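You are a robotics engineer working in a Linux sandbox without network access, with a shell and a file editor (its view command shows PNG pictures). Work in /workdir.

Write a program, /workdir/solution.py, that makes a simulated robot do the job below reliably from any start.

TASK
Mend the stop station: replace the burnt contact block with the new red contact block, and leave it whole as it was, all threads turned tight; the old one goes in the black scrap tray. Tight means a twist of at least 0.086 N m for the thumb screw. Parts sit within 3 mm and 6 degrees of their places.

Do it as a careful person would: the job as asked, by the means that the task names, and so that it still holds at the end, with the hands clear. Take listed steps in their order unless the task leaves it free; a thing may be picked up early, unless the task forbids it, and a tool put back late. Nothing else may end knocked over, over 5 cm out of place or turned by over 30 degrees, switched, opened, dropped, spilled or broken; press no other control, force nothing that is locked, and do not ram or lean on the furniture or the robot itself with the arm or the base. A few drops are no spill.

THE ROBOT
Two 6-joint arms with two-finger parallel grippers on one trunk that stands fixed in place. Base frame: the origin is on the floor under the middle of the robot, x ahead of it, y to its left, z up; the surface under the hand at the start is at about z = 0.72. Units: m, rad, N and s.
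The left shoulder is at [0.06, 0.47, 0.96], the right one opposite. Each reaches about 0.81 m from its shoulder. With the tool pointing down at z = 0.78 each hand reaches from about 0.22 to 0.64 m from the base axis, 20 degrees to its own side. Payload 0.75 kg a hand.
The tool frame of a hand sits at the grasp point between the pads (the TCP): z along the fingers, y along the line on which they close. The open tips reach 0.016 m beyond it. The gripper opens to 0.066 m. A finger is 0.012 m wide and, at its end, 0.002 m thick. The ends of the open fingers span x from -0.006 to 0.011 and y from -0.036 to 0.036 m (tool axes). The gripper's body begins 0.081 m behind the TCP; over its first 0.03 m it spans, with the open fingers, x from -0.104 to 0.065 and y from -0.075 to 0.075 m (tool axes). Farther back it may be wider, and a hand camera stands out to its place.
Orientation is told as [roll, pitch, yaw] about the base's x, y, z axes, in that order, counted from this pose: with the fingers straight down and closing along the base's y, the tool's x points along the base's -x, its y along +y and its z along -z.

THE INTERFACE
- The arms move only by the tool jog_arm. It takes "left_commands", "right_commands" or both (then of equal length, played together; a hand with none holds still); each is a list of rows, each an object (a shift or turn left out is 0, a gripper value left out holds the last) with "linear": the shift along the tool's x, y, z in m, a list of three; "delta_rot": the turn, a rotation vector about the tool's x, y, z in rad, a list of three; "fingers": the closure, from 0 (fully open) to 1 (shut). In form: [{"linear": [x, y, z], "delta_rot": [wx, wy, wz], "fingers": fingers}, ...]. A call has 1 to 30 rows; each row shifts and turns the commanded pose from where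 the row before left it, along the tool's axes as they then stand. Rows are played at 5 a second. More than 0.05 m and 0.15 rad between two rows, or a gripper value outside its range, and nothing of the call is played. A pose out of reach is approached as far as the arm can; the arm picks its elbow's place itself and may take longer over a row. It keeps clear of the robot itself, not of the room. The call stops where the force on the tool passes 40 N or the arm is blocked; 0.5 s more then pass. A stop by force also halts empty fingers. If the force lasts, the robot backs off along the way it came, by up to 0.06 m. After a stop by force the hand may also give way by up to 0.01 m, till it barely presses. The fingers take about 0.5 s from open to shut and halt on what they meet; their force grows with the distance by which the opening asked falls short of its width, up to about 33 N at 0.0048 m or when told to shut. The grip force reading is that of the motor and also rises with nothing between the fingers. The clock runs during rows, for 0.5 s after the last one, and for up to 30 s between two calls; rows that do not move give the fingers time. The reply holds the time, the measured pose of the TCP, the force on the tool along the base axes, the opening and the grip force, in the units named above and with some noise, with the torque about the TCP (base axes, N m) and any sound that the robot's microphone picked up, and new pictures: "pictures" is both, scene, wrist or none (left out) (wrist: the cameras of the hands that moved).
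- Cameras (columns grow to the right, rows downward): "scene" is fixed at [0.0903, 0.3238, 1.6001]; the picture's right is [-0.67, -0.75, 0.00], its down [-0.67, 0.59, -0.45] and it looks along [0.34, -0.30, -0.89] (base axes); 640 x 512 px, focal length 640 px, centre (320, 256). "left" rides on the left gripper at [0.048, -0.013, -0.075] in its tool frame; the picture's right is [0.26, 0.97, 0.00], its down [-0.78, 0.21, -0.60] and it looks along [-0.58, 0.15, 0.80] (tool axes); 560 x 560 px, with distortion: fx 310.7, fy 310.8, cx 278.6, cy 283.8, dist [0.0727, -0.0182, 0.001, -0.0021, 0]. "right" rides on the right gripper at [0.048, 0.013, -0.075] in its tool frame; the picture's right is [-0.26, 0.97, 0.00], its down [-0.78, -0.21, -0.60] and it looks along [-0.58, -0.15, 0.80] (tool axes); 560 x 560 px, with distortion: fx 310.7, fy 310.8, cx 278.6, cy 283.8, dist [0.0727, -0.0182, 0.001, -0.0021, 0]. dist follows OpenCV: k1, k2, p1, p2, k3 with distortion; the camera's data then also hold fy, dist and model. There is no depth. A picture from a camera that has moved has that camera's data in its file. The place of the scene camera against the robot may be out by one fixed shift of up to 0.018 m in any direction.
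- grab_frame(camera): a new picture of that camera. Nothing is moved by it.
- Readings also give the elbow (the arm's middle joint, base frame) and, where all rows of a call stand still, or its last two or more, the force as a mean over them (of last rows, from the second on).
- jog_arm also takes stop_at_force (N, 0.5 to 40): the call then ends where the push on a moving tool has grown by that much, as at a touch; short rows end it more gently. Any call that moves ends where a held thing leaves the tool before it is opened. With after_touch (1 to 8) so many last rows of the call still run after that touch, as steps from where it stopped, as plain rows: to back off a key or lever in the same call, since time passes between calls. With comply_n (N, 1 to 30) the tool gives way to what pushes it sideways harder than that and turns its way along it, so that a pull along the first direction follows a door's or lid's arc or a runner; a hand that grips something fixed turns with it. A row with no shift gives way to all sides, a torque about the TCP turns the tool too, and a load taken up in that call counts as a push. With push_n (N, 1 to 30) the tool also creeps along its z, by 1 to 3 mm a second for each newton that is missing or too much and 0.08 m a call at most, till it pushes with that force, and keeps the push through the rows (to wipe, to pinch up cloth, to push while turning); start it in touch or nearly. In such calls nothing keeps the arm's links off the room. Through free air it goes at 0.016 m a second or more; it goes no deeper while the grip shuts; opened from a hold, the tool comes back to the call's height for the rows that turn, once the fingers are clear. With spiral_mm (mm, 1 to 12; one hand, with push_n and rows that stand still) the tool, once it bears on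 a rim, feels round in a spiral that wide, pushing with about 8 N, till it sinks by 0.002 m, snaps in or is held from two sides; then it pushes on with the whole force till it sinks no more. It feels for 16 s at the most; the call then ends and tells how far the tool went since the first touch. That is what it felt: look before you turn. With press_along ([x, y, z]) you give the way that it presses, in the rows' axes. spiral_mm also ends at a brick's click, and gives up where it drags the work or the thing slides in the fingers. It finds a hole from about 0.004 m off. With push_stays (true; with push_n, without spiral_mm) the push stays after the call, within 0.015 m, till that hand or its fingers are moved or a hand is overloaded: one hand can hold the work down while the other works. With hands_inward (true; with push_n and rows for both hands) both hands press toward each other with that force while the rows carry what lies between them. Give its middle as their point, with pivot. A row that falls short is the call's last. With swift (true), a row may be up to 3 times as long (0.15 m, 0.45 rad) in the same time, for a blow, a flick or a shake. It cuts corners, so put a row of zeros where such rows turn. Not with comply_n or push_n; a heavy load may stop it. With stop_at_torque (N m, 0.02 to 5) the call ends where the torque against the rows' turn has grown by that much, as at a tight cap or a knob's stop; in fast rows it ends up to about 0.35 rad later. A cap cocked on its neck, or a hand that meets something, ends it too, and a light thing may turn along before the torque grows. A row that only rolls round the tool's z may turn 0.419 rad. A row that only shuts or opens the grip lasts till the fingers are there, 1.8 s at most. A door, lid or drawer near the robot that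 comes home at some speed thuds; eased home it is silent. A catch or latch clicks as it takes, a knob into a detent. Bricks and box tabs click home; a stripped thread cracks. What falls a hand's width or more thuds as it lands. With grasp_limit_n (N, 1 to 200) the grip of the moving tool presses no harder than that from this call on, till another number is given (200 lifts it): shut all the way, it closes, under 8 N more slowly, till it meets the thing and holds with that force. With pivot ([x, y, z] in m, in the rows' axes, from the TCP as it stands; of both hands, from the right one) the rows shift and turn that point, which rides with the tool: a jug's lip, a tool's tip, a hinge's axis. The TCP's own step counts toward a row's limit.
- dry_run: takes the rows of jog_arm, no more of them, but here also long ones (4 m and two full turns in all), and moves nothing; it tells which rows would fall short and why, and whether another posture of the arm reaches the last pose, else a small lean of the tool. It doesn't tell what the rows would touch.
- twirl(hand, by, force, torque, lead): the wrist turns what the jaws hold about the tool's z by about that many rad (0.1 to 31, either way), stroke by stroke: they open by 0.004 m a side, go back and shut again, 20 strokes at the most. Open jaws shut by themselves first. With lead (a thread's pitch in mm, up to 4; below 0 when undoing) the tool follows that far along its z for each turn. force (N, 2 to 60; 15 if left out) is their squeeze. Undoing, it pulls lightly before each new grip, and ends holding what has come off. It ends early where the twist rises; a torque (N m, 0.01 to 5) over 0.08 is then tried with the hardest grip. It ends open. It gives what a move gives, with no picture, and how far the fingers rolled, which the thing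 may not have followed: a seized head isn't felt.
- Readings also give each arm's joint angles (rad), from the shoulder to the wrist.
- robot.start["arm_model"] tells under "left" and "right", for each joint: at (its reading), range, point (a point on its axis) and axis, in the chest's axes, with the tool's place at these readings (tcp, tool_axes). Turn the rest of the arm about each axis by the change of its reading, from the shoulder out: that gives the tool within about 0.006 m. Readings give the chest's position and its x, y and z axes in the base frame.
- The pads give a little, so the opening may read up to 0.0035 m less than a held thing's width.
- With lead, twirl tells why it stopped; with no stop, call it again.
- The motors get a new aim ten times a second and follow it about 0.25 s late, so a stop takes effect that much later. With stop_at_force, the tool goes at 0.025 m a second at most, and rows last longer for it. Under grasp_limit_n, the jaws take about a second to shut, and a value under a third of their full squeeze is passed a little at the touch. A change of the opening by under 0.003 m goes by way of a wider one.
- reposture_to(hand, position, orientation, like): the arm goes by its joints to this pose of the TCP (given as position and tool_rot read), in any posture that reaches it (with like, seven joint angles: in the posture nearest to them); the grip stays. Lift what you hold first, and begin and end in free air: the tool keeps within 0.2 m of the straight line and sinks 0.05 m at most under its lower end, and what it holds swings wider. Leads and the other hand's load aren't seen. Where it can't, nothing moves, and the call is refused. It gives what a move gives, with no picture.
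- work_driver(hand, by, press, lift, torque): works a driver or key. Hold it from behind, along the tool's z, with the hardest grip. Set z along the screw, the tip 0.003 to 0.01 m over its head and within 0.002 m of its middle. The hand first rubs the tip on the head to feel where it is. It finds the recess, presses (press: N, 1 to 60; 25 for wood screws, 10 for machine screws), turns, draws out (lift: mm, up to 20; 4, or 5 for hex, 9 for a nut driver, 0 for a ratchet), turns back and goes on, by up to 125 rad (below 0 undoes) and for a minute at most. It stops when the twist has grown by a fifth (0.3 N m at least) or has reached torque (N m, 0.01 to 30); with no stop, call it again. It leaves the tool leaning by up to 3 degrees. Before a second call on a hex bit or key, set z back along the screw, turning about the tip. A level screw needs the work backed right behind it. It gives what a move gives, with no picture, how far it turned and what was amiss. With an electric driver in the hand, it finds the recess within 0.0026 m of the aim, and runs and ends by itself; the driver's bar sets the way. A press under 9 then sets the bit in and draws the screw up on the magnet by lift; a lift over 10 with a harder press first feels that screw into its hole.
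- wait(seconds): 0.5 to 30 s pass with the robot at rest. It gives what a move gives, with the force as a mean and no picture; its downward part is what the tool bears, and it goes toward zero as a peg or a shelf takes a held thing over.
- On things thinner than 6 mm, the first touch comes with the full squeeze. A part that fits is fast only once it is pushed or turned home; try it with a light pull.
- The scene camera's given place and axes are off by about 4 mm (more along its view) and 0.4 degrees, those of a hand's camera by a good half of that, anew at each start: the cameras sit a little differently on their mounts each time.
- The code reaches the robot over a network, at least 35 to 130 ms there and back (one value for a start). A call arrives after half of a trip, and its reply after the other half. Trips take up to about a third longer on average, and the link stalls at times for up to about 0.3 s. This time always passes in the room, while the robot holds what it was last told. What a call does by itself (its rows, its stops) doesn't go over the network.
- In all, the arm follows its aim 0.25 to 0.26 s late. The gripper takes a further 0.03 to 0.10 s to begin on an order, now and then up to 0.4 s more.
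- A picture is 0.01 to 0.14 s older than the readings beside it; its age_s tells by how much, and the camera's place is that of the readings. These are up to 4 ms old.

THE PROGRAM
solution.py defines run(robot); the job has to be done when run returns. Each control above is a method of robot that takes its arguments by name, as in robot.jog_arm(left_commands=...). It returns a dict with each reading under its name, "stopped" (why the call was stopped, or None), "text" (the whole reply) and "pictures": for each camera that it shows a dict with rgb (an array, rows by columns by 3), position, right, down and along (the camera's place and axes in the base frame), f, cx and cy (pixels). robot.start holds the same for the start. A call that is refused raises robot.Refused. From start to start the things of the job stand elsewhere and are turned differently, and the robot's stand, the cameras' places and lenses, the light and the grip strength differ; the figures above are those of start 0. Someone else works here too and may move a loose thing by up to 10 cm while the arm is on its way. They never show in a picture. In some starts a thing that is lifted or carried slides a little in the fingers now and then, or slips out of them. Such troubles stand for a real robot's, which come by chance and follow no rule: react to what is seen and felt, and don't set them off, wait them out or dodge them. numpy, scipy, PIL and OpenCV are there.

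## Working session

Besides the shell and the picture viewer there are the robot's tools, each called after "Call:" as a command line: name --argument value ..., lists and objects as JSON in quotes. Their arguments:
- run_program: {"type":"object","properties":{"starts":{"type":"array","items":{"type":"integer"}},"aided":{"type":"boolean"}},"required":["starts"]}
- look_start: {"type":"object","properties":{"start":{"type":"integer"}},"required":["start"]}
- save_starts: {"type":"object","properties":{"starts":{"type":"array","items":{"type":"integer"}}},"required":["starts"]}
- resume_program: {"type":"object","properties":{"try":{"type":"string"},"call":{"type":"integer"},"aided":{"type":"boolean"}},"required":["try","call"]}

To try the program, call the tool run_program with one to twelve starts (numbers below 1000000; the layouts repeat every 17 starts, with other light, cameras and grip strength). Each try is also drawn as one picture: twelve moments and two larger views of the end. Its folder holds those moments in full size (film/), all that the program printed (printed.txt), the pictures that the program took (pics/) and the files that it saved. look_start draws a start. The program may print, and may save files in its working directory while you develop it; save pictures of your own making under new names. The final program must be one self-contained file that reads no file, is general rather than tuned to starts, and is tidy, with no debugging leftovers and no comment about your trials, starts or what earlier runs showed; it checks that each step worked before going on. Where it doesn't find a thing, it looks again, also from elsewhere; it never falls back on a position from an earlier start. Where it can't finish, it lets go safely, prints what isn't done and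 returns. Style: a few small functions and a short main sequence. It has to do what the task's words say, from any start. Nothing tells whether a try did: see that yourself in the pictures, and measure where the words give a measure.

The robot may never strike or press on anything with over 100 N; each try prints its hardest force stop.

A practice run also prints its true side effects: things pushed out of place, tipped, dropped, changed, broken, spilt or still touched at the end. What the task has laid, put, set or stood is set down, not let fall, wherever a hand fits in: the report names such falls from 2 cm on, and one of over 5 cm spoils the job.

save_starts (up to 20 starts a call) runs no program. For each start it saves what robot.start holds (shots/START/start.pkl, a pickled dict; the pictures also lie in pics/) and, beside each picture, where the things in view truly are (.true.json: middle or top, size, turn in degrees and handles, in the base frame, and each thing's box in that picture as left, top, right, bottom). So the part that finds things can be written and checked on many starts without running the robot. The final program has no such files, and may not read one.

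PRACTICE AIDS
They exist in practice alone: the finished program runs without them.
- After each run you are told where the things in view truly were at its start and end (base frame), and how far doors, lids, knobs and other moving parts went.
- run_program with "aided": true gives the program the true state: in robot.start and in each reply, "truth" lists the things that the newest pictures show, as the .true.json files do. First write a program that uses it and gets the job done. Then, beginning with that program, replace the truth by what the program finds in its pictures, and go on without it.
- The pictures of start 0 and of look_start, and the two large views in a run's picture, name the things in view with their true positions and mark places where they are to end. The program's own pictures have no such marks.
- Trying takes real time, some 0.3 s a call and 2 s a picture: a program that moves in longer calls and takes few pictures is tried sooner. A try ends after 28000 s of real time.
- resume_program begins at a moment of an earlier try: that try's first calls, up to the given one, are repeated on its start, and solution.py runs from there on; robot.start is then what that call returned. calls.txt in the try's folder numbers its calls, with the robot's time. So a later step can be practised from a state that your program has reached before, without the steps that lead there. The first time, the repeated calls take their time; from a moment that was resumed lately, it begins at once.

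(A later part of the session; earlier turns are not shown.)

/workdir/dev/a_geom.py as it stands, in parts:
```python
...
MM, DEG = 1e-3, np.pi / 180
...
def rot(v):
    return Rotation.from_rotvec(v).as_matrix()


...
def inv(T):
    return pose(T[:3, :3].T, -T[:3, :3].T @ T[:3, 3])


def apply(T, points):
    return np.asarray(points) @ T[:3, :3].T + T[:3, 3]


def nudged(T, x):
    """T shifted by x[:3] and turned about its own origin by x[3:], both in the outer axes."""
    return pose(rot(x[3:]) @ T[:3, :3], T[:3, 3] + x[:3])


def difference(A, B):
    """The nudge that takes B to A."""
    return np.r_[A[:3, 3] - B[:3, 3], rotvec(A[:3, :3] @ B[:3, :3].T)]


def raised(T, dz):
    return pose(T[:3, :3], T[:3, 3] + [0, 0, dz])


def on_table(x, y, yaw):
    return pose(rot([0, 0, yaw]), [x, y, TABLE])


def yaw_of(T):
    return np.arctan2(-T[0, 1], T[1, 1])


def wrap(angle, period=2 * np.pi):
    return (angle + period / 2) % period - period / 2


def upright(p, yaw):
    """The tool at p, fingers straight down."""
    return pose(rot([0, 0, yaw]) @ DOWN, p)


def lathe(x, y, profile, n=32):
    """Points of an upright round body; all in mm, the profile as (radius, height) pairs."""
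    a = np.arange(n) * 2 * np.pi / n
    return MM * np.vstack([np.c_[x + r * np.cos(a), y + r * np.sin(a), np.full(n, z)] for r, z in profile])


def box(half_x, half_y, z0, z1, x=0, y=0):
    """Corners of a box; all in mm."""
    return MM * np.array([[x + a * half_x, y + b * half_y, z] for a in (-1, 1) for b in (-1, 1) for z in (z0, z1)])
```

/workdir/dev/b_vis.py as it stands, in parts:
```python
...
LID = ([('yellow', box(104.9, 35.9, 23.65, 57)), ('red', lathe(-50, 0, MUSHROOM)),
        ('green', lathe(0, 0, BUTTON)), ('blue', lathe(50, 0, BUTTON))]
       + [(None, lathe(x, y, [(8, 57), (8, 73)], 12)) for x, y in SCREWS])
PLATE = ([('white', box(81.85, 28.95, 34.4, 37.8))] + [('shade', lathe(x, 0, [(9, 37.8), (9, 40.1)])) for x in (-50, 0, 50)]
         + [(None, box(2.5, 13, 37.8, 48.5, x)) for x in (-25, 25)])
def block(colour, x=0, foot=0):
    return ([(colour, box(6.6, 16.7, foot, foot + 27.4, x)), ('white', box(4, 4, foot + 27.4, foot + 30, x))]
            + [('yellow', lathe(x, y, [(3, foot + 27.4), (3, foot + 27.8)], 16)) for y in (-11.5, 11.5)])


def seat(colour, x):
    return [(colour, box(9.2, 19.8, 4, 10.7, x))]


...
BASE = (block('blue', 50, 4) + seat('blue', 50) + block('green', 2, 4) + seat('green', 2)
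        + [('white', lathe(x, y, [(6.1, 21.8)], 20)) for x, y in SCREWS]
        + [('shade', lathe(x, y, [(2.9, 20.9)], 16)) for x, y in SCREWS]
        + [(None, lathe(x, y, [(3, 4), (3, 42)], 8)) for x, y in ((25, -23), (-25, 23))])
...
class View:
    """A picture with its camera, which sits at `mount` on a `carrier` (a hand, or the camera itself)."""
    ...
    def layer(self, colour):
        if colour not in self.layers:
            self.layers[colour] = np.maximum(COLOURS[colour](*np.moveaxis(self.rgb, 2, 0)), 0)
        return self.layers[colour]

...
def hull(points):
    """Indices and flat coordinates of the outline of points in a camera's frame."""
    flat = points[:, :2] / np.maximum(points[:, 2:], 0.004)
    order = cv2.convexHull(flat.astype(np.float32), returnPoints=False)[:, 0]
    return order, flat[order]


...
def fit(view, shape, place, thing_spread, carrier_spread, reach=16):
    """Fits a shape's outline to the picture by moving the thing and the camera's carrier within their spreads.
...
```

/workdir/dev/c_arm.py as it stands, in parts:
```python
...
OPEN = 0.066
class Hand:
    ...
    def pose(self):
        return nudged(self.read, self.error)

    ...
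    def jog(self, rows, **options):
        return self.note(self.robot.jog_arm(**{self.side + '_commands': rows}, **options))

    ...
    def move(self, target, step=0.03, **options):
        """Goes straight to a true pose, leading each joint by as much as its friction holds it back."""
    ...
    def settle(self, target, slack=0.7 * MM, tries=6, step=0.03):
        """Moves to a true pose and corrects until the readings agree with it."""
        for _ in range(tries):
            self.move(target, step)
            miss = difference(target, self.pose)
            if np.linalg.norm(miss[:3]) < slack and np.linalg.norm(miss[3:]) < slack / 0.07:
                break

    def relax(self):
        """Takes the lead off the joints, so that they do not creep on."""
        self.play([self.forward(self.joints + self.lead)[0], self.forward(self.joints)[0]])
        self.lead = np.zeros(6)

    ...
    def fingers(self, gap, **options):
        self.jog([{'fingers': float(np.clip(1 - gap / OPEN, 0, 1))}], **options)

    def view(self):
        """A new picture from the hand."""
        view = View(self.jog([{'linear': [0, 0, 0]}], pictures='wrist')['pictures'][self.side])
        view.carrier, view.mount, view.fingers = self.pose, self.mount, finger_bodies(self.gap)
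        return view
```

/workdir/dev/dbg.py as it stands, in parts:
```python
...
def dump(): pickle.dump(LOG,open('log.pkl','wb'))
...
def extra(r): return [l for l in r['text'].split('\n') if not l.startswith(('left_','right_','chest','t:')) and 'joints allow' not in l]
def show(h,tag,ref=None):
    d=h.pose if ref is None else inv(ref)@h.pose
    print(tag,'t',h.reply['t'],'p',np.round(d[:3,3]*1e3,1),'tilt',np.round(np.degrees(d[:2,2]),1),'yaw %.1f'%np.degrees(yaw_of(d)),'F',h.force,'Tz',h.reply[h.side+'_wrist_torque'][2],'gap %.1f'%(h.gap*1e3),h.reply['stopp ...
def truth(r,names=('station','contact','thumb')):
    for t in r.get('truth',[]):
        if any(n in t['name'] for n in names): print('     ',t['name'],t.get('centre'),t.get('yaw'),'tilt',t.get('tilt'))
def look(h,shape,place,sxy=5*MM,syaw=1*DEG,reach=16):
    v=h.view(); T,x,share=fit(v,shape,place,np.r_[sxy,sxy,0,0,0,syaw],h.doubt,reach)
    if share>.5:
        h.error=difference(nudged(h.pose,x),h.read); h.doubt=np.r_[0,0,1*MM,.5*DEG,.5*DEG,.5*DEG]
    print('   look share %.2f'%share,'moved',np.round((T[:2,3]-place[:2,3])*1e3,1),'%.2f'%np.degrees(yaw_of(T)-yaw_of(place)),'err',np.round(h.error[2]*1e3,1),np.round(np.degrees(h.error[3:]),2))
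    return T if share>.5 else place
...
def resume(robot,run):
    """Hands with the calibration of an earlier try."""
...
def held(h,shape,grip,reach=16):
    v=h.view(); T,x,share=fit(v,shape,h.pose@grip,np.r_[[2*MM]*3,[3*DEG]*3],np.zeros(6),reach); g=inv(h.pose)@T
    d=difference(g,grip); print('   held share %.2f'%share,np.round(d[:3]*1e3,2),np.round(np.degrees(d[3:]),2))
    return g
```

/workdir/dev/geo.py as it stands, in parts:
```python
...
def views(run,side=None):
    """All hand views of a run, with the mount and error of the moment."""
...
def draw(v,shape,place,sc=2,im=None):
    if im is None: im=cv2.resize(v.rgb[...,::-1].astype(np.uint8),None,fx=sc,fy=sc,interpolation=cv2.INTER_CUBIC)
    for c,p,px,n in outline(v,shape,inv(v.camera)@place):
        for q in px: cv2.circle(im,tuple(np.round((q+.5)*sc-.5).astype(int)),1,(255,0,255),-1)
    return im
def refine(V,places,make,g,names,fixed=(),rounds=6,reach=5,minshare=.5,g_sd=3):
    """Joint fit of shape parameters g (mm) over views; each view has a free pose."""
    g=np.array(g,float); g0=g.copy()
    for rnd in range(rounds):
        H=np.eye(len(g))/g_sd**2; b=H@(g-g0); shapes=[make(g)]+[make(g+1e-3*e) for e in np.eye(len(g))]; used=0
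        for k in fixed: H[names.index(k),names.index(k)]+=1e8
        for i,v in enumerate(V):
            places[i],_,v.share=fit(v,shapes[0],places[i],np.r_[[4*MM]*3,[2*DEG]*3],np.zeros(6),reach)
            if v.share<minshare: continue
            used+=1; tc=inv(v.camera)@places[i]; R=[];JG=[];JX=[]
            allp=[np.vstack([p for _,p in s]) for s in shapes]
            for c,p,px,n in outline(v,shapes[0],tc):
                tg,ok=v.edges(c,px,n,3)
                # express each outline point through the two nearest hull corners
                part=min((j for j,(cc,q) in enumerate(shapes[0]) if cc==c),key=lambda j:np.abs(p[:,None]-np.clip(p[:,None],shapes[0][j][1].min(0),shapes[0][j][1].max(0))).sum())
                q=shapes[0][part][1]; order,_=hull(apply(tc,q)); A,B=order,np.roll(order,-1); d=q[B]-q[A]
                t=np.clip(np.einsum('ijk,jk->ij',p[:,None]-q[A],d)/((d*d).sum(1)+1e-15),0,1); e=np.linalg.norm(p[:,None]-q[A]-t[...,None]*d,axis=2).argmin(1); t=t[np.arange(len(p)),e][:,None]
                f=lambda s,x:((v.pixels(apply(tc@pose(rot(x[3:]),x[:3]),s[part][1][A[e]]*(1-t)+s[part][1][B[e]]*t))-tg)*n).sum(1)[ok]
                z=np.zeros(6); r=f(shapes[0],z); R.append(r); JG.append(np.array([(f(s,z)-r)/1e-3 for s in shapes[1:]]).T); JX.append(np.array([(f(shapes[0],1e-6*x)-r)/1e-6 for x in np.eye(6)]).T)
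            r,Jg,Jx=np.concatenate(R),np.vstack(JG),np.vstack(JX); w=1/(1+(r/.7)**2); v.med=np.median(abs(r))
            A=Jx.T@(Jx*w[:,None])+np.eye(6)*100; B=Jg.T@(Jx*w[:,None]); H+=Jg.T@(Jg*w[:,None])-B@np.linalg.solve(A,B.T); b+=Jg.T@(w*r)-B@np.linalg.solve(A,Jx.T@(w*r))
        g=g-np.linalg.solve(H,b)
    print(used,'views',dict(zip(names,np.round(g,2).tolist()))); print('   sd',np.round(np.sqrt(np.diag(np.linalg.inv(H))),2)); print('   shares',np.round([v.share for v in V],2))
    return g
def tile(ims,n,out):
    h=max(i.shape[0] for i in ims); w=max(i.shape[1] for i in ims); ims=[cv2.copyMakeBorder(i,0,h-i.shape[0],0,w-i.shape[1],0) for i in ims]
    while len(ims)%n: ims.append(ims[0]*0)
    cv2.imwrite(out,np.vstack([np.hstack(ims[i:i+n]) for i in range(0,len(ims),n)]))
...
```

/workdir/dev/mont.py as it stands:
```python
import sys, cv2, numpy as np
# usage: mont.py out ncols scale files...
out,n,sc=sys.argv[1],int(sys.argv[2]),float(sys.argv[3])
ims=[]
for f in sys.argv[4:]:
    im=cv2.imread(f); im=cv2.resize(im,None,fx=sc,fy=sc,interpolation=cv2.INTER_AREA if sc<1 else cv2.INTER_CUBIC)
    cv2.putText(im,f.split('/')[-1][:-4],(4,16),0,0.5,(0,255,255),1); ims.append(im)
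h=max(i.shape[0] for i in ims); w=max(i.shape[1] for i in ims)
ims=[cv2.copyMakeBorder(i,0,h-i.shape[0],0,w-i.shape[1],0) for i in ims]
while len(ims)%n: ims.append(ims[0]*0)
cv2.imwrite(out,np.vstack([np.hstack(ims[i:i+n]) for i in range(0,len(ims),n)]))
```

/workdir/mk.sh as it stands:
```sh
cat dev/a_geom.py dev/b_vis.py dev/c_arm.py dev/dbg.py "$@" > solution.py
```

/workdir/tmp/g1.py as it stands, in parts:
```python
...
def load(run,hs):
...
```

View /workdir/tmp/m.png

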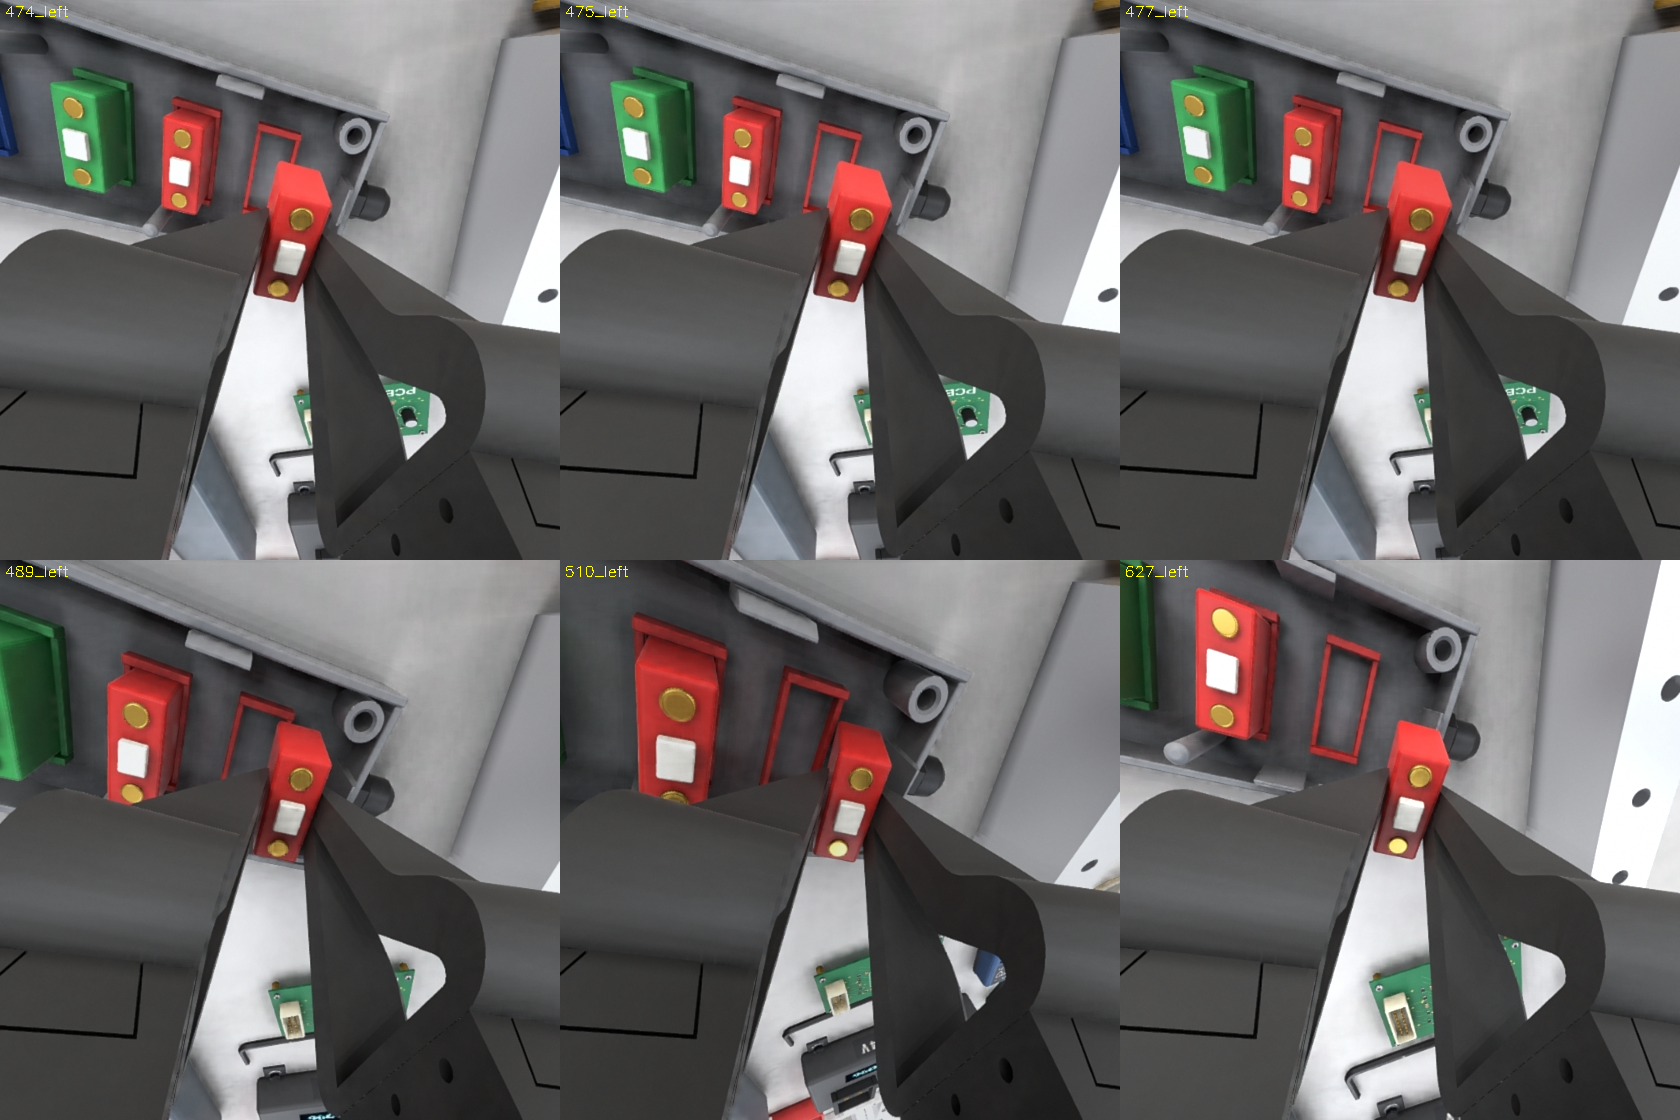

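```bash
cd /workdir && cat >> dev/b_vis.py <<'E'


def search(view, shape, place, radius, turns, cell=2 * MM):
    """Where, within `radius` of a place and at which of the turns, the shape's top faces stand out best."""
    parts = [(colour, points) for colour, points in shape if colour and np.ptp(points[:, 0]) > 3.5 * cell]
    n = int((radius + max(np.linalg.norm(points[:, :2], axis=1).max() for _, points in parts)) / cell) + 5
    grid = np.dstack(np.meshgrid(*[np.arange(-n, n + 1) * cell] * 2))
    maps = {}
    for colour, points in parts:
        top = points[:, 2].max()
        if (colour, top) not in maps:
            local = apply(inv(view.camera) @ place, np.dstack([grid, np.full(grid.shape[:2], top)]))
            pixels = np.where(local[..., 2:] > 0.02, view.pixels(local), -9).astype(np.float32)
            maps[colour, top] = cv2.remap(view.layer(colour), pixels, None, cv2.INTER_LINEAR, borderMode=cv2.BORDER_REPLICATE)
    best, far = (-np.inf, place), 9.0 * (np.linalg.norm(grid, axis=2) > radius)
    for turn in turns:
        score, R = 0, rot([0, 0, turn])
        for colour, points in parts:
            flat = (points @ R.T)[:, :2] / cell
            middle = np.round(flat.mean(0)).astype(int)
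            k = int(abs(flat - middle).max()) + 4
            inside = np.zeros((2 * k + 1, 2 * k + 1), np.uint8)
            cv2.fillConvexPoly(inside, cv2.convexHull(np.round((flat - middle + k) * 16).astype(np.int32)), 1, shift=4)
            ring = cv2.dilate(inside, np.ones((5, 5), np.uint8)) - inside
            contrast = cv2.filter2D(maps[colour, points[:, 2].max()], -1, inside / inside.sum() - ring / ring.sum())
            score = score + np.tanh(np.roll(contrast, -middle[::-1], (0, 1)) / 50) / len(parts)
        i = np.unravel_index((score - far).argmax(), far.shape)
        if score[i] > best[0]:
            best = score[i], place @ pose(R, [*grid[i], 0])
    return best[1], best[0]
E
cat > tmp/s1.py <<'E'
exec(open('dev/geo.py').read())
import json,glob,time
TRAY=[('dark',box(50,37.5,0,24))]
def truths(s):
    T={}
    for f in glob.glob(f'shots/{s}/pics/*.true.json'):
        j=json.load(open(f)); j=j if isinstance(j,list) else j.get('things',j)
        for t in j: T[t['name']]=t
    return T
if __name__=='__main__':
  for s in range(17):
    v=View(pickle.load(open(f'shots/{s}/start.pkl','rb'))['pictures']['scene']); T=truths(s); line='%2d'%s
    for name,shape,turns,per in(('stop station lid',LID,np.arange(36)*10*DEG,360),('red contact block',block('red'),np.arange(12)*15*DEG,180)):
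        t0=time.time(); P,sc=search(v,shape,on_table(.42,.06,0),.33,turns); t1=time.time(); Q,_,sh=fit(v,shape,P,np.r_[8*MM,8*MM,0,0,0,8*DEG],np.r_[0,0,8*MM,0,0,0],8)
        t=T[name]; c=t.get('centre') or t.get('top'); line+=' | %.1fs score %.2f share %.2f d %5.1f %5.1f yaw %5.1f'%(t1-t0,sc,sh,*(Q[:2,3]-c[:2])*1e3,wrap(np.degrees(yaw_of(Q))-t['yaw'],per))
    print(line)
E
export OMP_NUM_THREADS=1; python tmp/s1.py
```

```text
 0 | 6.1s score 0.88 share 1.00 d  10.5  -8.8 yaw   0.1 | 0.6s score 0.73 share 0.91 d   7.4  -7.2 yaw   1.0
 1 | 5.0s score 0.88 share 1.00 d   9.7  12.4 yaw  -0.6 | 0.6s score 0.77 share 1.00 d  10.5  13.1 yaw  -0.2
 2 | 4.2s score 0.85 share 0.97 d  -7.2  13.9 yaw   0.7 | 0.6s score 0.76 share 1.00 d  -8.6  11.9 yaw  -0.0
 3 | 4.7s score 0.91 share 0.97 d  -4.4   4.6 yaw  -0.1 | 0.6s score 0.74 share 1.00 d  -5.6   5.7 yaw   0.2
 4 | 4.8s score 0.93 share 0.98 d   1.0   3.5 yaw  -0.0 | 0.8s score 0.83 share 1.00 d   1.6   3.2 yaw   0.4
 5 | 4.2s score 0.90 share 1.00 d  -3.1  13.9 yaw   0.1 | 0.7s score 0.74 share 0.91 d  -3.0  13.0 yaw   0.3
 6 | 4.3s score 0.91 share 1.00 d  -0.7 -10.0 yaw  -0.2 | 0.6s score 0.74 share 0.95 d  -0.1 -10.4 yaw   0.1
 7 | 4.6s score 0.92 share 1.00 d  -0.7  -3.2 yaw   0.0 | 0.6s score 0.78 share 0.98 d  -1.6  -2.9 yaw  -1.1
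 8 | 4.3s score 0.93 share 1.00 d -10.4   8.5 yaw  -0.3 | 0.6s score 0.76 share 1.00 d  -8.8   8.9 yaw   0.2
 9 | 4.5s score 0.89 share 0.98 d  -4.9  13.8 yaw  -0.4 | 0.7s score 0.80 share 0.91 d  -7.9  10.5 yaw   0.4
10 | 4.5s score 0.89 share 1.00 d   9.5  -2.7 yaw   0.1 | 0.6s score 0.76 share 0.86 d   7.5  -3.3 yaw  -0.4
11 | 4.5s score 0.97 share 0.92 d  -1.2   9.8 yaw   0.0 | 0.7s score 0.80 share 0.73 d  -0.2   9.0 yaw   1.9
12 | 5.0s score 0.93 share 0.96 d -12.8   8.1 yaw  -0.6 | 0.6s score 0.79 share 0.97 d -12.9   8.0 yaw   0.3
13 | 4.5s score 0.91 share 1.00 d  10.5   3.4 yaw  -0.2 | 0.7s score 0.72 share 0.98 d   6.6   1.5 yaw  -0.3
14 | 4.1s score 0.90 share 0.98 d  -2.9   4.2 yaw  -0.2 | 0.7s score 0.65 share 0.55 d  -3.0   2.6 yaw   0.5
15 | 4.5s score 0.85 share 1.00 d  14.8  -7.3 yaw   0.1 | 0.7s score 0.78 share 1.00 d  12.6  -8.0 yaw  -0.4
16 | 4.6s score 0.92 share 1.00 d   2.9   8.8 yaw  -0.7 | 0.7s score 0.80 share 0.98 d   2.3   9.5 yaw  -0.4
```

```bash
cd /workdir && python - <<'E'
s=open('dev/a_geom.py').read()
s=s.replace('''def box(half_x, half_y, z0, z1, x=0, y=0):
    """Corners of a box; all in mm."""
    return MM * np.array([[x + a * half_x, y + b * half_y, z] for a in (-1, 1) for b in (-1, 1) for z in (z0, z1)])
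''','''def box(half_x, half_y, z0, z1, x=0, y=0, bevel=0):
    """Corners of a box with bevelled edges; all in mm."""
    signs = np.array([[a, b, c] for a in (-1, 1) for b in (-1, 1) for c in (-1, 1)])
    halves = np.array([half_x, half_y, (z1 - z0) / 2]) - (bevel * (1 - np.eye(3)) if bevel else np.zeros((1, 3)))
    return MM * ((halves[:, None] * signs).reshape(-1, 3) + [x, y, (z0 + z1) / 2])
''')
open('dev/a_geom.py','w').write(s)
E
cat > tmp/p5.py <<'E'
exec(open('dev/geo.py').read())
V=views('012_start0','left')[-16:]; P=pickle.load(open('tmp/p2.pkl','rb'))
names='xb xg xr bx by bz bv sx sy sz s0 pw pz dr dy dz rx ry rr rz hr hz'.split()
def make(g):
    xb,xg,xr,bx,by,bz,bv,sx,sy,sz,s0,pw,pz,dr,dy,dz,rx,ry,rr,rz,hr,hz=g
    P=[]
    for x,c in((xb,'blue'),(xg,'green'),(xr,'red')):
        P+=[(c,box(bx,by,4,bz,x,bevel=bv)),(c,box(sx,sy,s0,sz,x)),('white',box(pw,pw,bz,pz,x))]+[('yellow',lathe(x,y,[(dr,bz),(dr,dz)],16)) for y in(-dy,dy)]
    P+=[(None,box(9,19,4,32,-67))]
    for x in(-rx,rx):
        for y in(-ry,ry): P+=[('white',lathe(x,y,[(rr,rz)],20)),('shade',lathe(x,y,[(hr,hz)],16))]
    P+=[(None,lathe(x,y,[(3,4),(3,42)],8)) for x,y in((25,-23),(-25,23))]
    return P
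g=[50,2,-33,7,17,31.4,.8,9.15,19.87,10.7,4,4,34,3,11.5,31.8,95,26,6.1,21.8,2.9,20.9]
import re
src=open('dev/geo.py').read()
# pick the part whose outline the points lie on
g=refine(V,P,make,g,names,fixed=['rx','pz'],minshare=.3,rounds=4)
tile([draw(V[i],make(g),P[i])[:700] for i in(1,4,8,12)],2,'tmp/m.png')
E
python - <<'E'
s=open('/workdir/dev/geo.py').read()
old=s[s.index("                part=min("):s.index("                q=shapes[0][part]")]
s=s.replace(old,"""                def off(j):
                    q=shapes[0][j][1]; o,_=hull(apply(tc,q)); d=q[np.roll(o,-1)]-q[o]; t=np.clip(((p[0]-q[o])*d).sum(1)/((d*d).sum(1)+1e-15),0,1); return np.linalg.norm(p[0]-q[o]-t[:,None]*d,axis=1).min()
                part=min((j for j,(cc,q) in enumerate(shapes[0]) if cc==c),key=off)
""")
open('/workdir/dev/geo.py','w').write(s)
E
export OMP_NUM_THREADS=1; time python tmp/p5.py
```

```text
16 views {'xb': 50.04, 'xg': 2.1, 'xr': -32.91, 'bx': 6.9, 'by': 16.93, 'bz': 31.97, 'bv': 1.18, 'sx': 9.17, 'sy': 19.83, 'sz': 11.29, 's0': 4.61, 'pw': 4.07, 'pz': 34.0, 'dr': 3.03, 'dy': 11.51, 'dz': 32.22, 'rx': 95.0, 'ry': 26.0, 'rr': 6.23, 'rz': 22.1, 'hr': 2.99, 'hz': 21.27}
   sd [0.05 0.05 0.05 0.04 0.04 0.12 0.08 0.03 0.03 0.22 0.14 0.03 0.   0.02 0.02 0.12 0.   0.02 0.02 0.13 0.02 0.13]
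   shares [0.96 0.92 0.84 0.8  0.78 0.84 0.82 0.76 0.87 0.96 0.89 0.87 0.89 0.88 0.85 0.97]
real	0m29.187s
user	0m19.083s
sys	0m9.416s
```

```bash
cd /workdir && python - <<'E'
s=open('dev/b_vis.py').read()
s=s.replace("""    return ([(colour, box(6.6, 16.7, foot, foot + 27.4, x)), ('white', box(4, 4, foot + 27.4, foot + 30, x))]
            + [('yellow', lathe(x, y, [(3, foot + 27.4), (3, foot + 27.8)], 16)) for y in (-11.5, 11.5)])""","""    return ([(colour, box(6.9, 16.9, foot, foot + 28, x, bevel=1.2)), ('white', box(4.05, 4.05, foot + 28, foot + 30, x))]
            + [('yellow', lathe(x, y, [(3.03, foot + 28.2)], 16)) for y in (-11.5, 11.5)])""")
s=s.replace("box(9.2, 19.8, 4, 10.7, x)","box(9.2, 19.8, 4.5, 11.2, x)").replace("(6.1, 21.8)","(6.2, 22.1)").replace("(2.9, 20.9)","(3, 21.3)")
open('dev/b_vis.py','w').write(s)
E
cat > dev/e13.py <<'E'
def run(robot):
  try:
    L,R=resume(robot,'015_start0')
    S=on_table(.3575,.175,-112*DEG)
    SH=BASE+block('red',-33,4)+seat('red',-33)+seat('red',-67); BL=block('red')
    S=look(L,SH,S,reach=24); v=L.view(); P,sc=search(v,BL,L.pose@inv(upright([0,.003,.029],np.pi/2)),10*MM,[0],MM); G=held(L,BL,inv(L.pose)@P,8); G=held(L,BL,G,8)
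    off=lambda: difference(inv(S)@L.pose@G,pose(p=[-.067,0,.011]))*[1e3,1e3,1e3,57.3,57.3,57.3]
    tgt=lambda z,x=0,y=0: S@pose(p=[-.067+x*MM,y*MM,.011+z*MM])@inv(G)
    rng=np.random.default_rng(0)
    def both():
        nonlocal S,G
        v=L.view(); T,x,s2=fit(v,BL,L.pose@G,np.r_[[2*MM]*3,[3*DEG]*3],np.zeros(6),10); G=inv(L.pose)@T
        v.fingers.append(apply(G,BL[0][1]))
        T,x,s=fit(v,SH,S,np.r_[3*MM,3*MM,0,0,0,DEG],L.doubt,10); S=T; L.error=difference(nudged(L.pose,x),L.read)
        assert min(s,s2)>.55,(s,s2)
        return '%.2f %.2f'%(s,s2)
    for k in range(10):
        L.move(tgt(30,*rng.uniform(-5,5,2))); L.settle(tgt(12),1.5*MM); both(); t0=L.reply['t']
        L.settle(tgt(4),.5*MM,step=.004); both(); o=[off()]
        for z in (2.5,1,-.5,-2,-2.5,-2.5):
            L.move(tgt(z),step=.001); o.append(off())
            if o[-1][2]<-1.7: break
        s=both(); print(k,'%.0fs'%(L.reply['t']-t0),' '.join(str(np.round(x[:3],1)) for x in o),'seen',np.round(off(),1),s,L.force,extra(L.reply))
        L.move(tgt(6),step=.002)
        if extra(L.reply): print(extra(L.reply))
  finally: dump()
E
sh mk.sh dev/e13.py
```

```text
(no output)
```

Call:
resume_program --try "015_start0" --call 424 --aided false

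```text
start 0: the program crashed; ended at 714 s after 25 calls; force stops 0; side effects: station block red a is still touched; picture: runs/018_start0/film.png
truly, at the start (base frame, m): stop station base middle [0.372, 0.187, 0.741], turned -113.0 degrees; stop station lid middle [0.368, 0.179, 0.764], turned -113.0 degrees; red contact block middle [0.361, -0.006, 0.735], turned -170.0 degrees; red button head middle [0.387, 0.225, 0.789], turned -113.0 degrees; green button head middle [0.368, 0.179, 0.784], turned -113.0 degrees; blue button head middle [0.349, 0.133, 0.784], turned -113.0 degrees; thumb screw middle [0.381, 0.277, 0.762], turned -113.0 degrees; thumb screw middle [0.429, 0.257, 0.762], turned -113.0 degrees; thumb screw middle [0.308, 0.101, 0.762], turned -113.0 degrees; thumb screw middle [0.356, 0.081, 0.762], turned -113.0 degrees; black scrap tray top [0.459, -0.04, 0.724], turned -104.0 degrees; screw stand middle [0.42, 0.345, 0.744], turned -90.0 degrees; circuit board middle [0.58, 0.28, 0.729], turned -86.0 degrees; small white cup middle [0.58, 0.5, 0.759], turned -90.0 degrees; battery pack middle [0.62, 0.4, 0.731], turned -80.0 degrees; hex key middle [0.655, 0.24, 0.722], turned -85.0 degrees
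truly, at the end (base frame, m): stop station base middle [0.367, 0.182, 0.754], turned -113.0 degrees; white shield plate middle [0.252, 0.171, 0.727], turned -114.0 degrees; red contact block middle [0.39, 0.235, 0.755], turned -113.0 degrees; red contact block middle [0.376, 0.204, 0.753], turned -113.0 degrees; green contact block middle [0.362, 0.172, 0.751], turned -113.0 degrees; blue contact block middle [0.343, 0.128, 0.748], turned -113.0 degrees; burnt contact block middle [0.457, -0.039, 0.739], turned -141.0 degrees; black scrap tray top [0.46, -0.041, 0.724], turned -104.0 degrees; screw stand middle [0.42, 0.345, 0.744], turned -90.0 degrees; circuit board middle [0.58, 0.28, 0.729], turned -86.0 degrees; test button middle [0.592, 0.11, 0.772], slid to -0.0 (shut 0.0, open 0.004); hex key middle [0.655, 0.24, 0.722], turned -85.0 degrees; flash button middle [0.592, 0.06, 0.772], slid to -0.0 (shut 0.0, open 0.004); battery pack middle [0.62, 0.4, 0.731], turned -80.0 degrees; black scrap tray middle [0.46, -0.041, 0.732], turned -104.0 degrees; small white cup middle [0.58, 0.5, 0.759], turned -90.0 degrees
truly, parts that move: test button slides from 0 (shut) to 4 (open) mm: -0 at the start, -0 to -0 on the way, -0 at the end; flash button slides from 0 (shut) to 4 (open) mm: -0 at the start, -0 to -0 on the way, -0 at the end
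   look share 0.74 moved [ 0.5 -0.3] -0.25 err -0.3 [ 1.91 -0.85 -0.22]
   held share 0.78 [ 1.16 -0.07 -2.22] [ 0.52 -0.38 -0.31]
   held share 0.75 [ 0.29 -0.1  -1.12] [-0.24 -0.25  0.16]
0 16s [-0.2 -0.   3.6] [-0.8  0.7  2. ] [-0.5 -0.5  2.9] [ 0.1  0.4 -0.6] [ 0.1  0.8 -1.5] [-0.2  0.8 -2.5] seen [ 2.6 -3.1 -3.5 -4.  -4.   1. ] 0.77 0.82 [ 1.4 -1.7  4.6] []
Traceback (most recent call last):
  File "solution.py", line 528, in run
    L.move(tgt(30,*rng.uniform(-5,5,2))); L.settle(tgt(12),1.5*MM); both(); t0=L.reply['t']
                                                                    ~~~~^^
  File "solution.py", line 525, in both
    assert min(s,s2)>.55,(s,s2)
           ^^^^^^^^^^^^^
AssertionError: (np.float64(0.1), np.float64(0.6811594202898551))
```

```bash
cd /workdir && P=runs/018_start0/pics; python dev/mont.py tmp/m.png 3 1 $(ls $P/*left.png | sed -n '3p;5p;6p;7p;8p'); cat > tmp/t.py <<'E'
exec(open('dev/geo.py').read())
for l in pickle.load(open('runs/018_start0/log.pkl','rb'))[4:]:
    r=l['reply']; print(r['t'],r['left_position'],r['left_ft_force'],r['left_finger_gap'],[x for x in r['text'].split('\n') if 'heard' in x])
BL=block('red')
for run,idx in(('015_start0',range(-8,0)),('018_start0',range(0,7))):
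  V=views(run,'left')
  for i in idx:
    v=V[i]; G=inv(upright([0,.003,.029],np.pi/2)); P,sc=search(v,BL,v.carrier@G,10*MM,[0],MM)
    for k in range(4): P,x,s=fit(v,BL,P,np.r_[[4*MM]*3,[5*DEG]*3],np.zeros(6),8)
    print(run,v.t,np.round(difference(inv(v.carrier)@P,G)*[1e3,1e3,1e3,57.3,57.3,57.3],1),round(s,2))
E
python tmp/t.py
```

```text
686.4 [0.3887, 0.2417, 0.7979] [-3.7, 2.9, -1.3] 0.013 []
687.6 [0.3889, 0.2416, 0.798] [-3.0, 2.1, -0.9] 0.013 []
688.4 [0.389, 0.2415, 0.7981] [-3.3, 1.0, -1.3] 0.013 []
689.3 [0.389, 0.2412, 0.7983] [-2.7, 1.9, -0.3] 0.013 []
690.2 [0.386, 0.2347, 0.7887] [2.1, -0.4, 4.2] 0.013 []
691.0 [0.3863, 0.2355, 0.7684] [-7.3, 5.3, 2.9] 0.013 []
691.8 [0.3868, 0.2352, 0.7682] [-8.0, 4.7, 5.0] 0.013 []
693.2 [0.3894, 0.2338, 0.7612] [2.1, -2.0, 3.7] 0.013 []
694.2 [0.3862, 0.2369, 0.759] [7.0, -6.1, -3.8] 0.013 []
695.2 [0.3859, 0.2359, 0.7589] [4.6, -2.2, -5.8] 0.013 []
696.0 [0.3855, 0.2355, 0.7599] [2.6, -2.2, -7.7] 0.013 []
696.8 [0.3862, 0.2359, 0.7605] [-0.6, -0.8, -7.6] 0.013 []
697.6 [0.3867, 0.2363, 0.7608] [-0.5, 0.3, -5.9] 0.013 []
698.4 [0.3867, 0.2358, 0.761] [-0.3, 0.7, -6.7] 0.013 []
701.2 [0.3874, 0.2363, 0.7595] [5.4, -3.7, 0.7] 0.013 []
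702.4 [0.3864, 0.2364, 0.7603] [-8.3, 5.4, 2.4] 0.013 []
703.8 [0.387, 0.2355, 0.7568] [-5.1, 4.0, 3.6] 0.013 []
705.8 [0.3873, 0.2354, 0.756] [0.9, -1.2, 4.1] 0.013 []
706.8 [0.3874, 0.2357, 0.755] [2.1, -2.3, 2.7] 0.013 ['heard: snap']
707.6 [0.3873, 0.2358, 0.7545] [1.4, -1.7, 4.6] 0.013 []
710.4 [0.3864, 0.234, 0.7609] [8.1, -8.0, -8.0] 0.0131 []
711.2 [0.386, 0.2443, 0.7858] [8.5, -6.3, -10.4] 0.013 []
712.0 [0.3864, 0.2374, 0.7729] [-7.3, 4.9, -0.1] 0.013 []
712.9 [0.3898, 0.2353, 0.7702] [-8.0, 5.4, 0.4] 0.013 []
713.7 [0.3904, 0.2351, 0.7704] [-7.5, 6.1, -0.7] 0.013 []
015_start0 676.3 [-0.8  0.2 -2.7 -0.4 -0.9 -0.4] 0.83
015_start0 678.3 [-0.9  0.4 -2.6 -0.5 -1.  -0.7] 0.85
015_start0 684.3 [-0.2 -0.  -4.  -0.5 -0.8 -0.1] 0.77
015_start0 685.5 [-0.2 -0.  -4.1 -0.4 -0.8  0. ] 0.78
015_start0 691.4 [-0.3 -0.  -4.1 -0.5 -0.8 -0.1] 0.78
015_start0 696.0 [-0.4  0.3 -3.8 -1.  -0.8 -0.1] 0.76
015_start0 697.0 [-0.4  0.3 -3.8 -1.  -0.8 -0.1] 0.71
015_start0 700.5 [-0.3  0.2 -3.8 -0.9 -0.8 -0.1] 0.73
018_start0 685.3 [ 0.5 -0.2 -3.6  0.3 -0.7 -0. ] 0.75
018_start0 686.4 [ 0.5 -0.2 -3.6  0.3 -0.7 -0.1] 0.75
018_start0 687.6 [ 0.5 -0.2 -3.6  0.2 -0.7 -0.2] 0.75
018_start0 688.4 [ 0.5 -0.2 -3.5  0.3 -0.7 -0.1] 0.75
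018_start0 689.3 [ 0.5 -0.2 -3.7  0.2 -0.7 -0.1] 0.75
018_start0 691.8 [ 0.5 -0.1 -3.4  0.2 -0.7 -0.2] 0.75
018_start0 698.4 [ 0.4  0.1 -3.1 -0.2 -0.6 -0.2] 0.72
```

View /workdir/tmp/m.png

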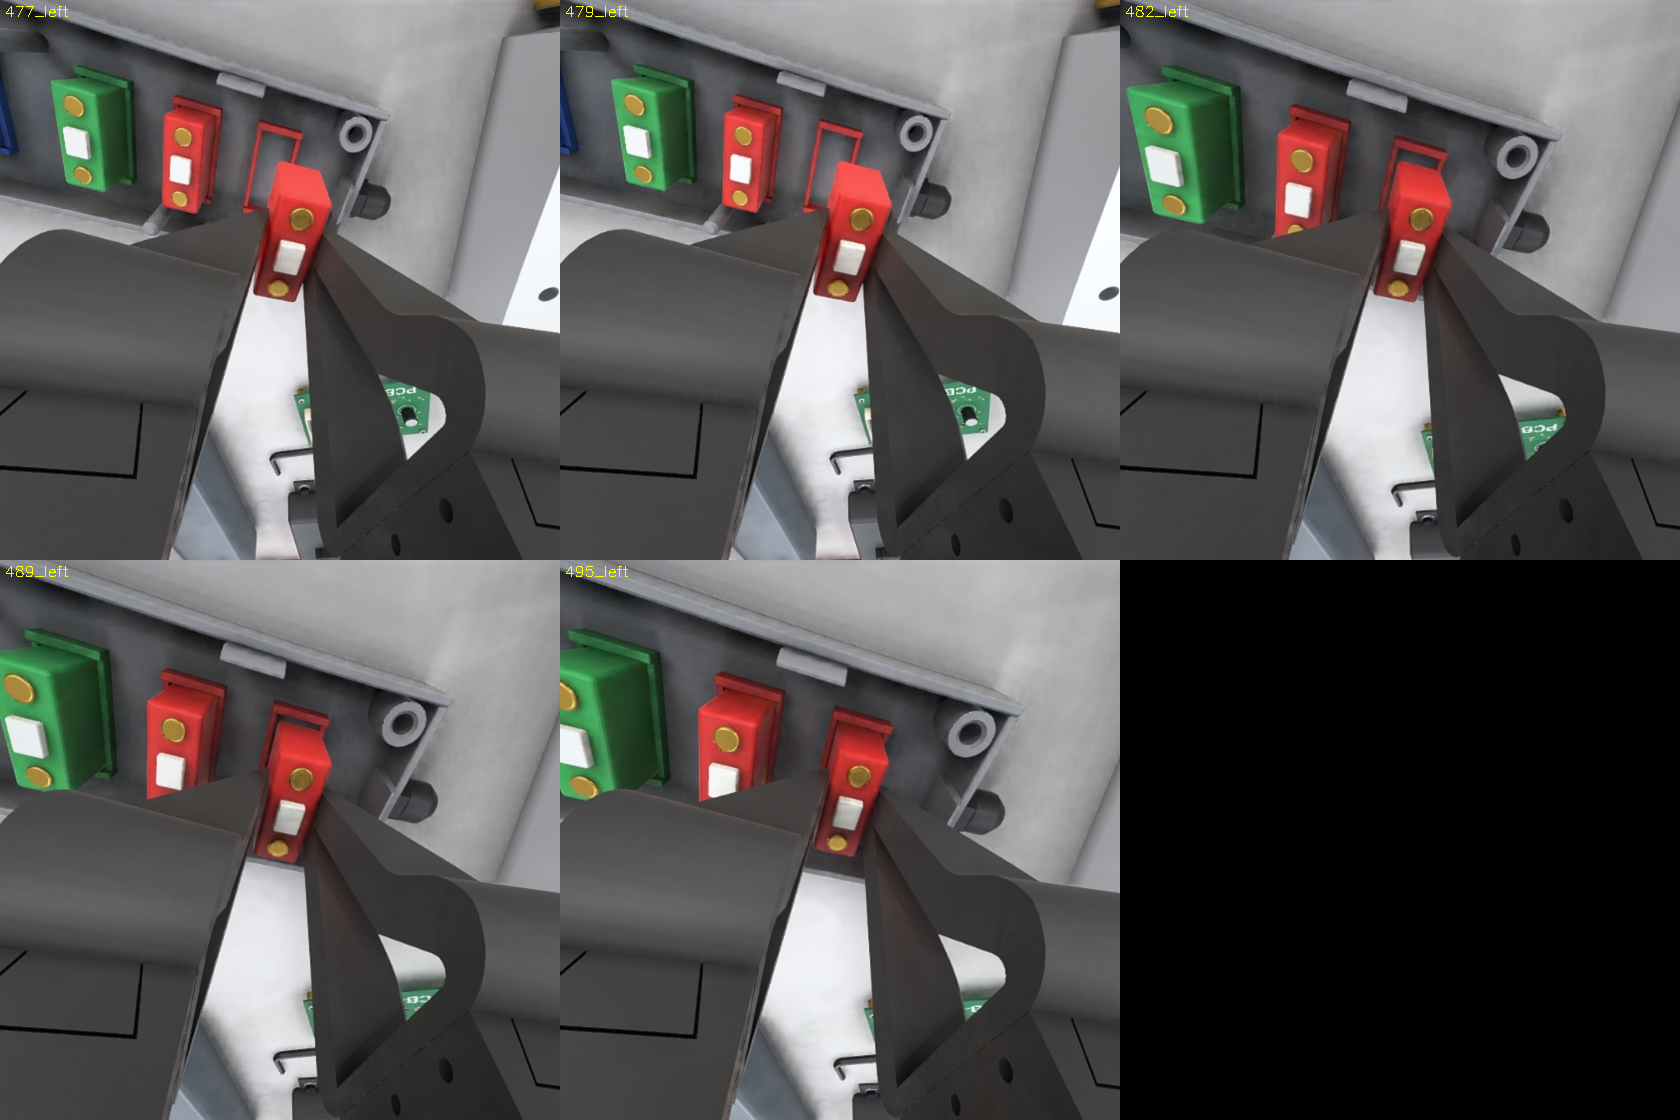

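```bash
cd /workdir && grep -n "707\.[0-9]" runs/018_start0/calls.txt; cat > dev/e14.py <<'E'
def run(robot):
  try:
    L,R=resume(robot,'018_start0'); truth(robot.start,['red contact','base'])
    S=on_table(.3575,.175,-112*DEG); A=np.pi/2
    SH=BASE+block('red',-33,4)+seat('red',-33)+seat('red',-67)+block('red',-67,4)
    down=(L.pose[:3,:3].T@[0,0,-1]).tolist()
    L.jog([{'linear':[0,0,0]}]*6,push_n=5,press_along=down,pictures='wrist'); show(L,'pressed',S); truth(L.reply,['red contact','base'])
    L.relax(); L.fingers(.023); L.move(raised(L.pose,.04),step=.007); L.fingers(OPEN)
    at=lambda T,x,y,z,a=A: upright(apply(T,np.array([x,y,z])*MM),yaw_of(T)+a)
    L.settle(at(S,0,3,90),2*MM); S=look(L,SH,S); truth(L.reply,['red contact','base'])
    P=raised(on_table(.252,.171,-114*DEG),-34.4*MM)
    L.settle(at(P,0,3,95),2*MM); P=look(L,PLATE,P); L.settle(at(P,0,3,70)); P=look(L,PLATE,P); L.settle(at(P,0,3,56),step=.005); L.relax(); G=inv(L.pose)@P
    L.jog([{'fingers':1}],grasp_limit_n=15); L.move(at(P,0,3,140)); G=held(L,PLATE,G)
    tgt=lambda z,y=0: S@pose(p=[0,y*MM,z*MM])@inv(G)
    off=lambda: np.round(difference(inv(S)@L.pose@G,np.eye(4))*[1e3,1e3,1e3,57.3,57.3,57.3],1)
    def both(shape,SH):
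        nonlocal S,G
        v=L.view(); T,x,s2=fit(v,shape,L.pose@G,np.r_[[2*MM]*3,[3*DEG]*3],np.zeros(6),10); G=inv(L.pose)@T
        v.fingers.append(apply(G,shape[0][1]))
        T,x,s=fit(v,SH,S,np.r_[3*MM,3*MM,0,0,0,DEG],L.doubt,10); print('   both %.2f %.2f'%(s,s2),np.round(difference(T,S)[[0,1,5]]*[1e3,1e3,57.3],1))
        if s>.5: S=T; L.error=difference(nudged(L.pose,x),L.read)
    L.settle(tgt(50,10),2*MM); both(PLATE,SH); L.settle(tgt(30),1.5*MM); both(PLATE,SH); L.settle(tgt(13)); both(PLATE,SH); print(off())
    for z in (9,6,3,0,-1):
        L.move(tgt(z),step=.002); print(z,off(),L.force,extra(L.reply))
    both(PLATE,SH); print(off()); L.relax(); L.fingers(OPEN); L.settle(at(S,0,3,90),2*MM); S2=look(L,PLATE,S); truth(L.reply,['plate','base'])
    D=raised(on_table(.309,.444,-91*DEG),-23.65*MM)
    L.move(at(S,0,3,150)); L.move(at(D,-3,0,170,np.pi)); L.fingers(.045); L.settle(at(D,-3,0,120,np.pi),2*MM); D=look(L,LID,D); L.settle(at(D,-3,0,95,np.pi)); D=look(L,LID,D)
    L.settle(at(D,-3,0,75,np.pi),step=.005); L.relax(); G=inv(L.pose)@D; L.jog([{'fingers':1}],grasp_limit_n=200); G=held(L,LID,G); L.move(at(D,-3,0,160,np.pi)); G=held(L,LID,G); truth(L.reply,['lid'])
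    SH2=SH[:-4]+PLATE
    L.settle(tgt(60,60),2*MM); both(LID,SH2); L.settle(tgt(45,35),2*MM); both(LID,SH2); L.settle(tgt(35),1*MM); both(LID,SH2); L.settle(tgt(16)); print(off()); truth(L.reply,['lid','base'])
    for z in (12,9,6,3,0,-1):
        L.move(tgt(z),step=.002); print(z,off(),L.force,extra(L.reply))
    L.view(); L.relax(); L.fingers(.045); L.move(at(S,-3,0,150,np.pi)); S=look(L,LID,S); truth(L.reply,['lid','base','thumb'])
  finally: dump()
E
sh mk.sh dev/e14.py
```

```text
444:444 707.6 s jog_arm
```

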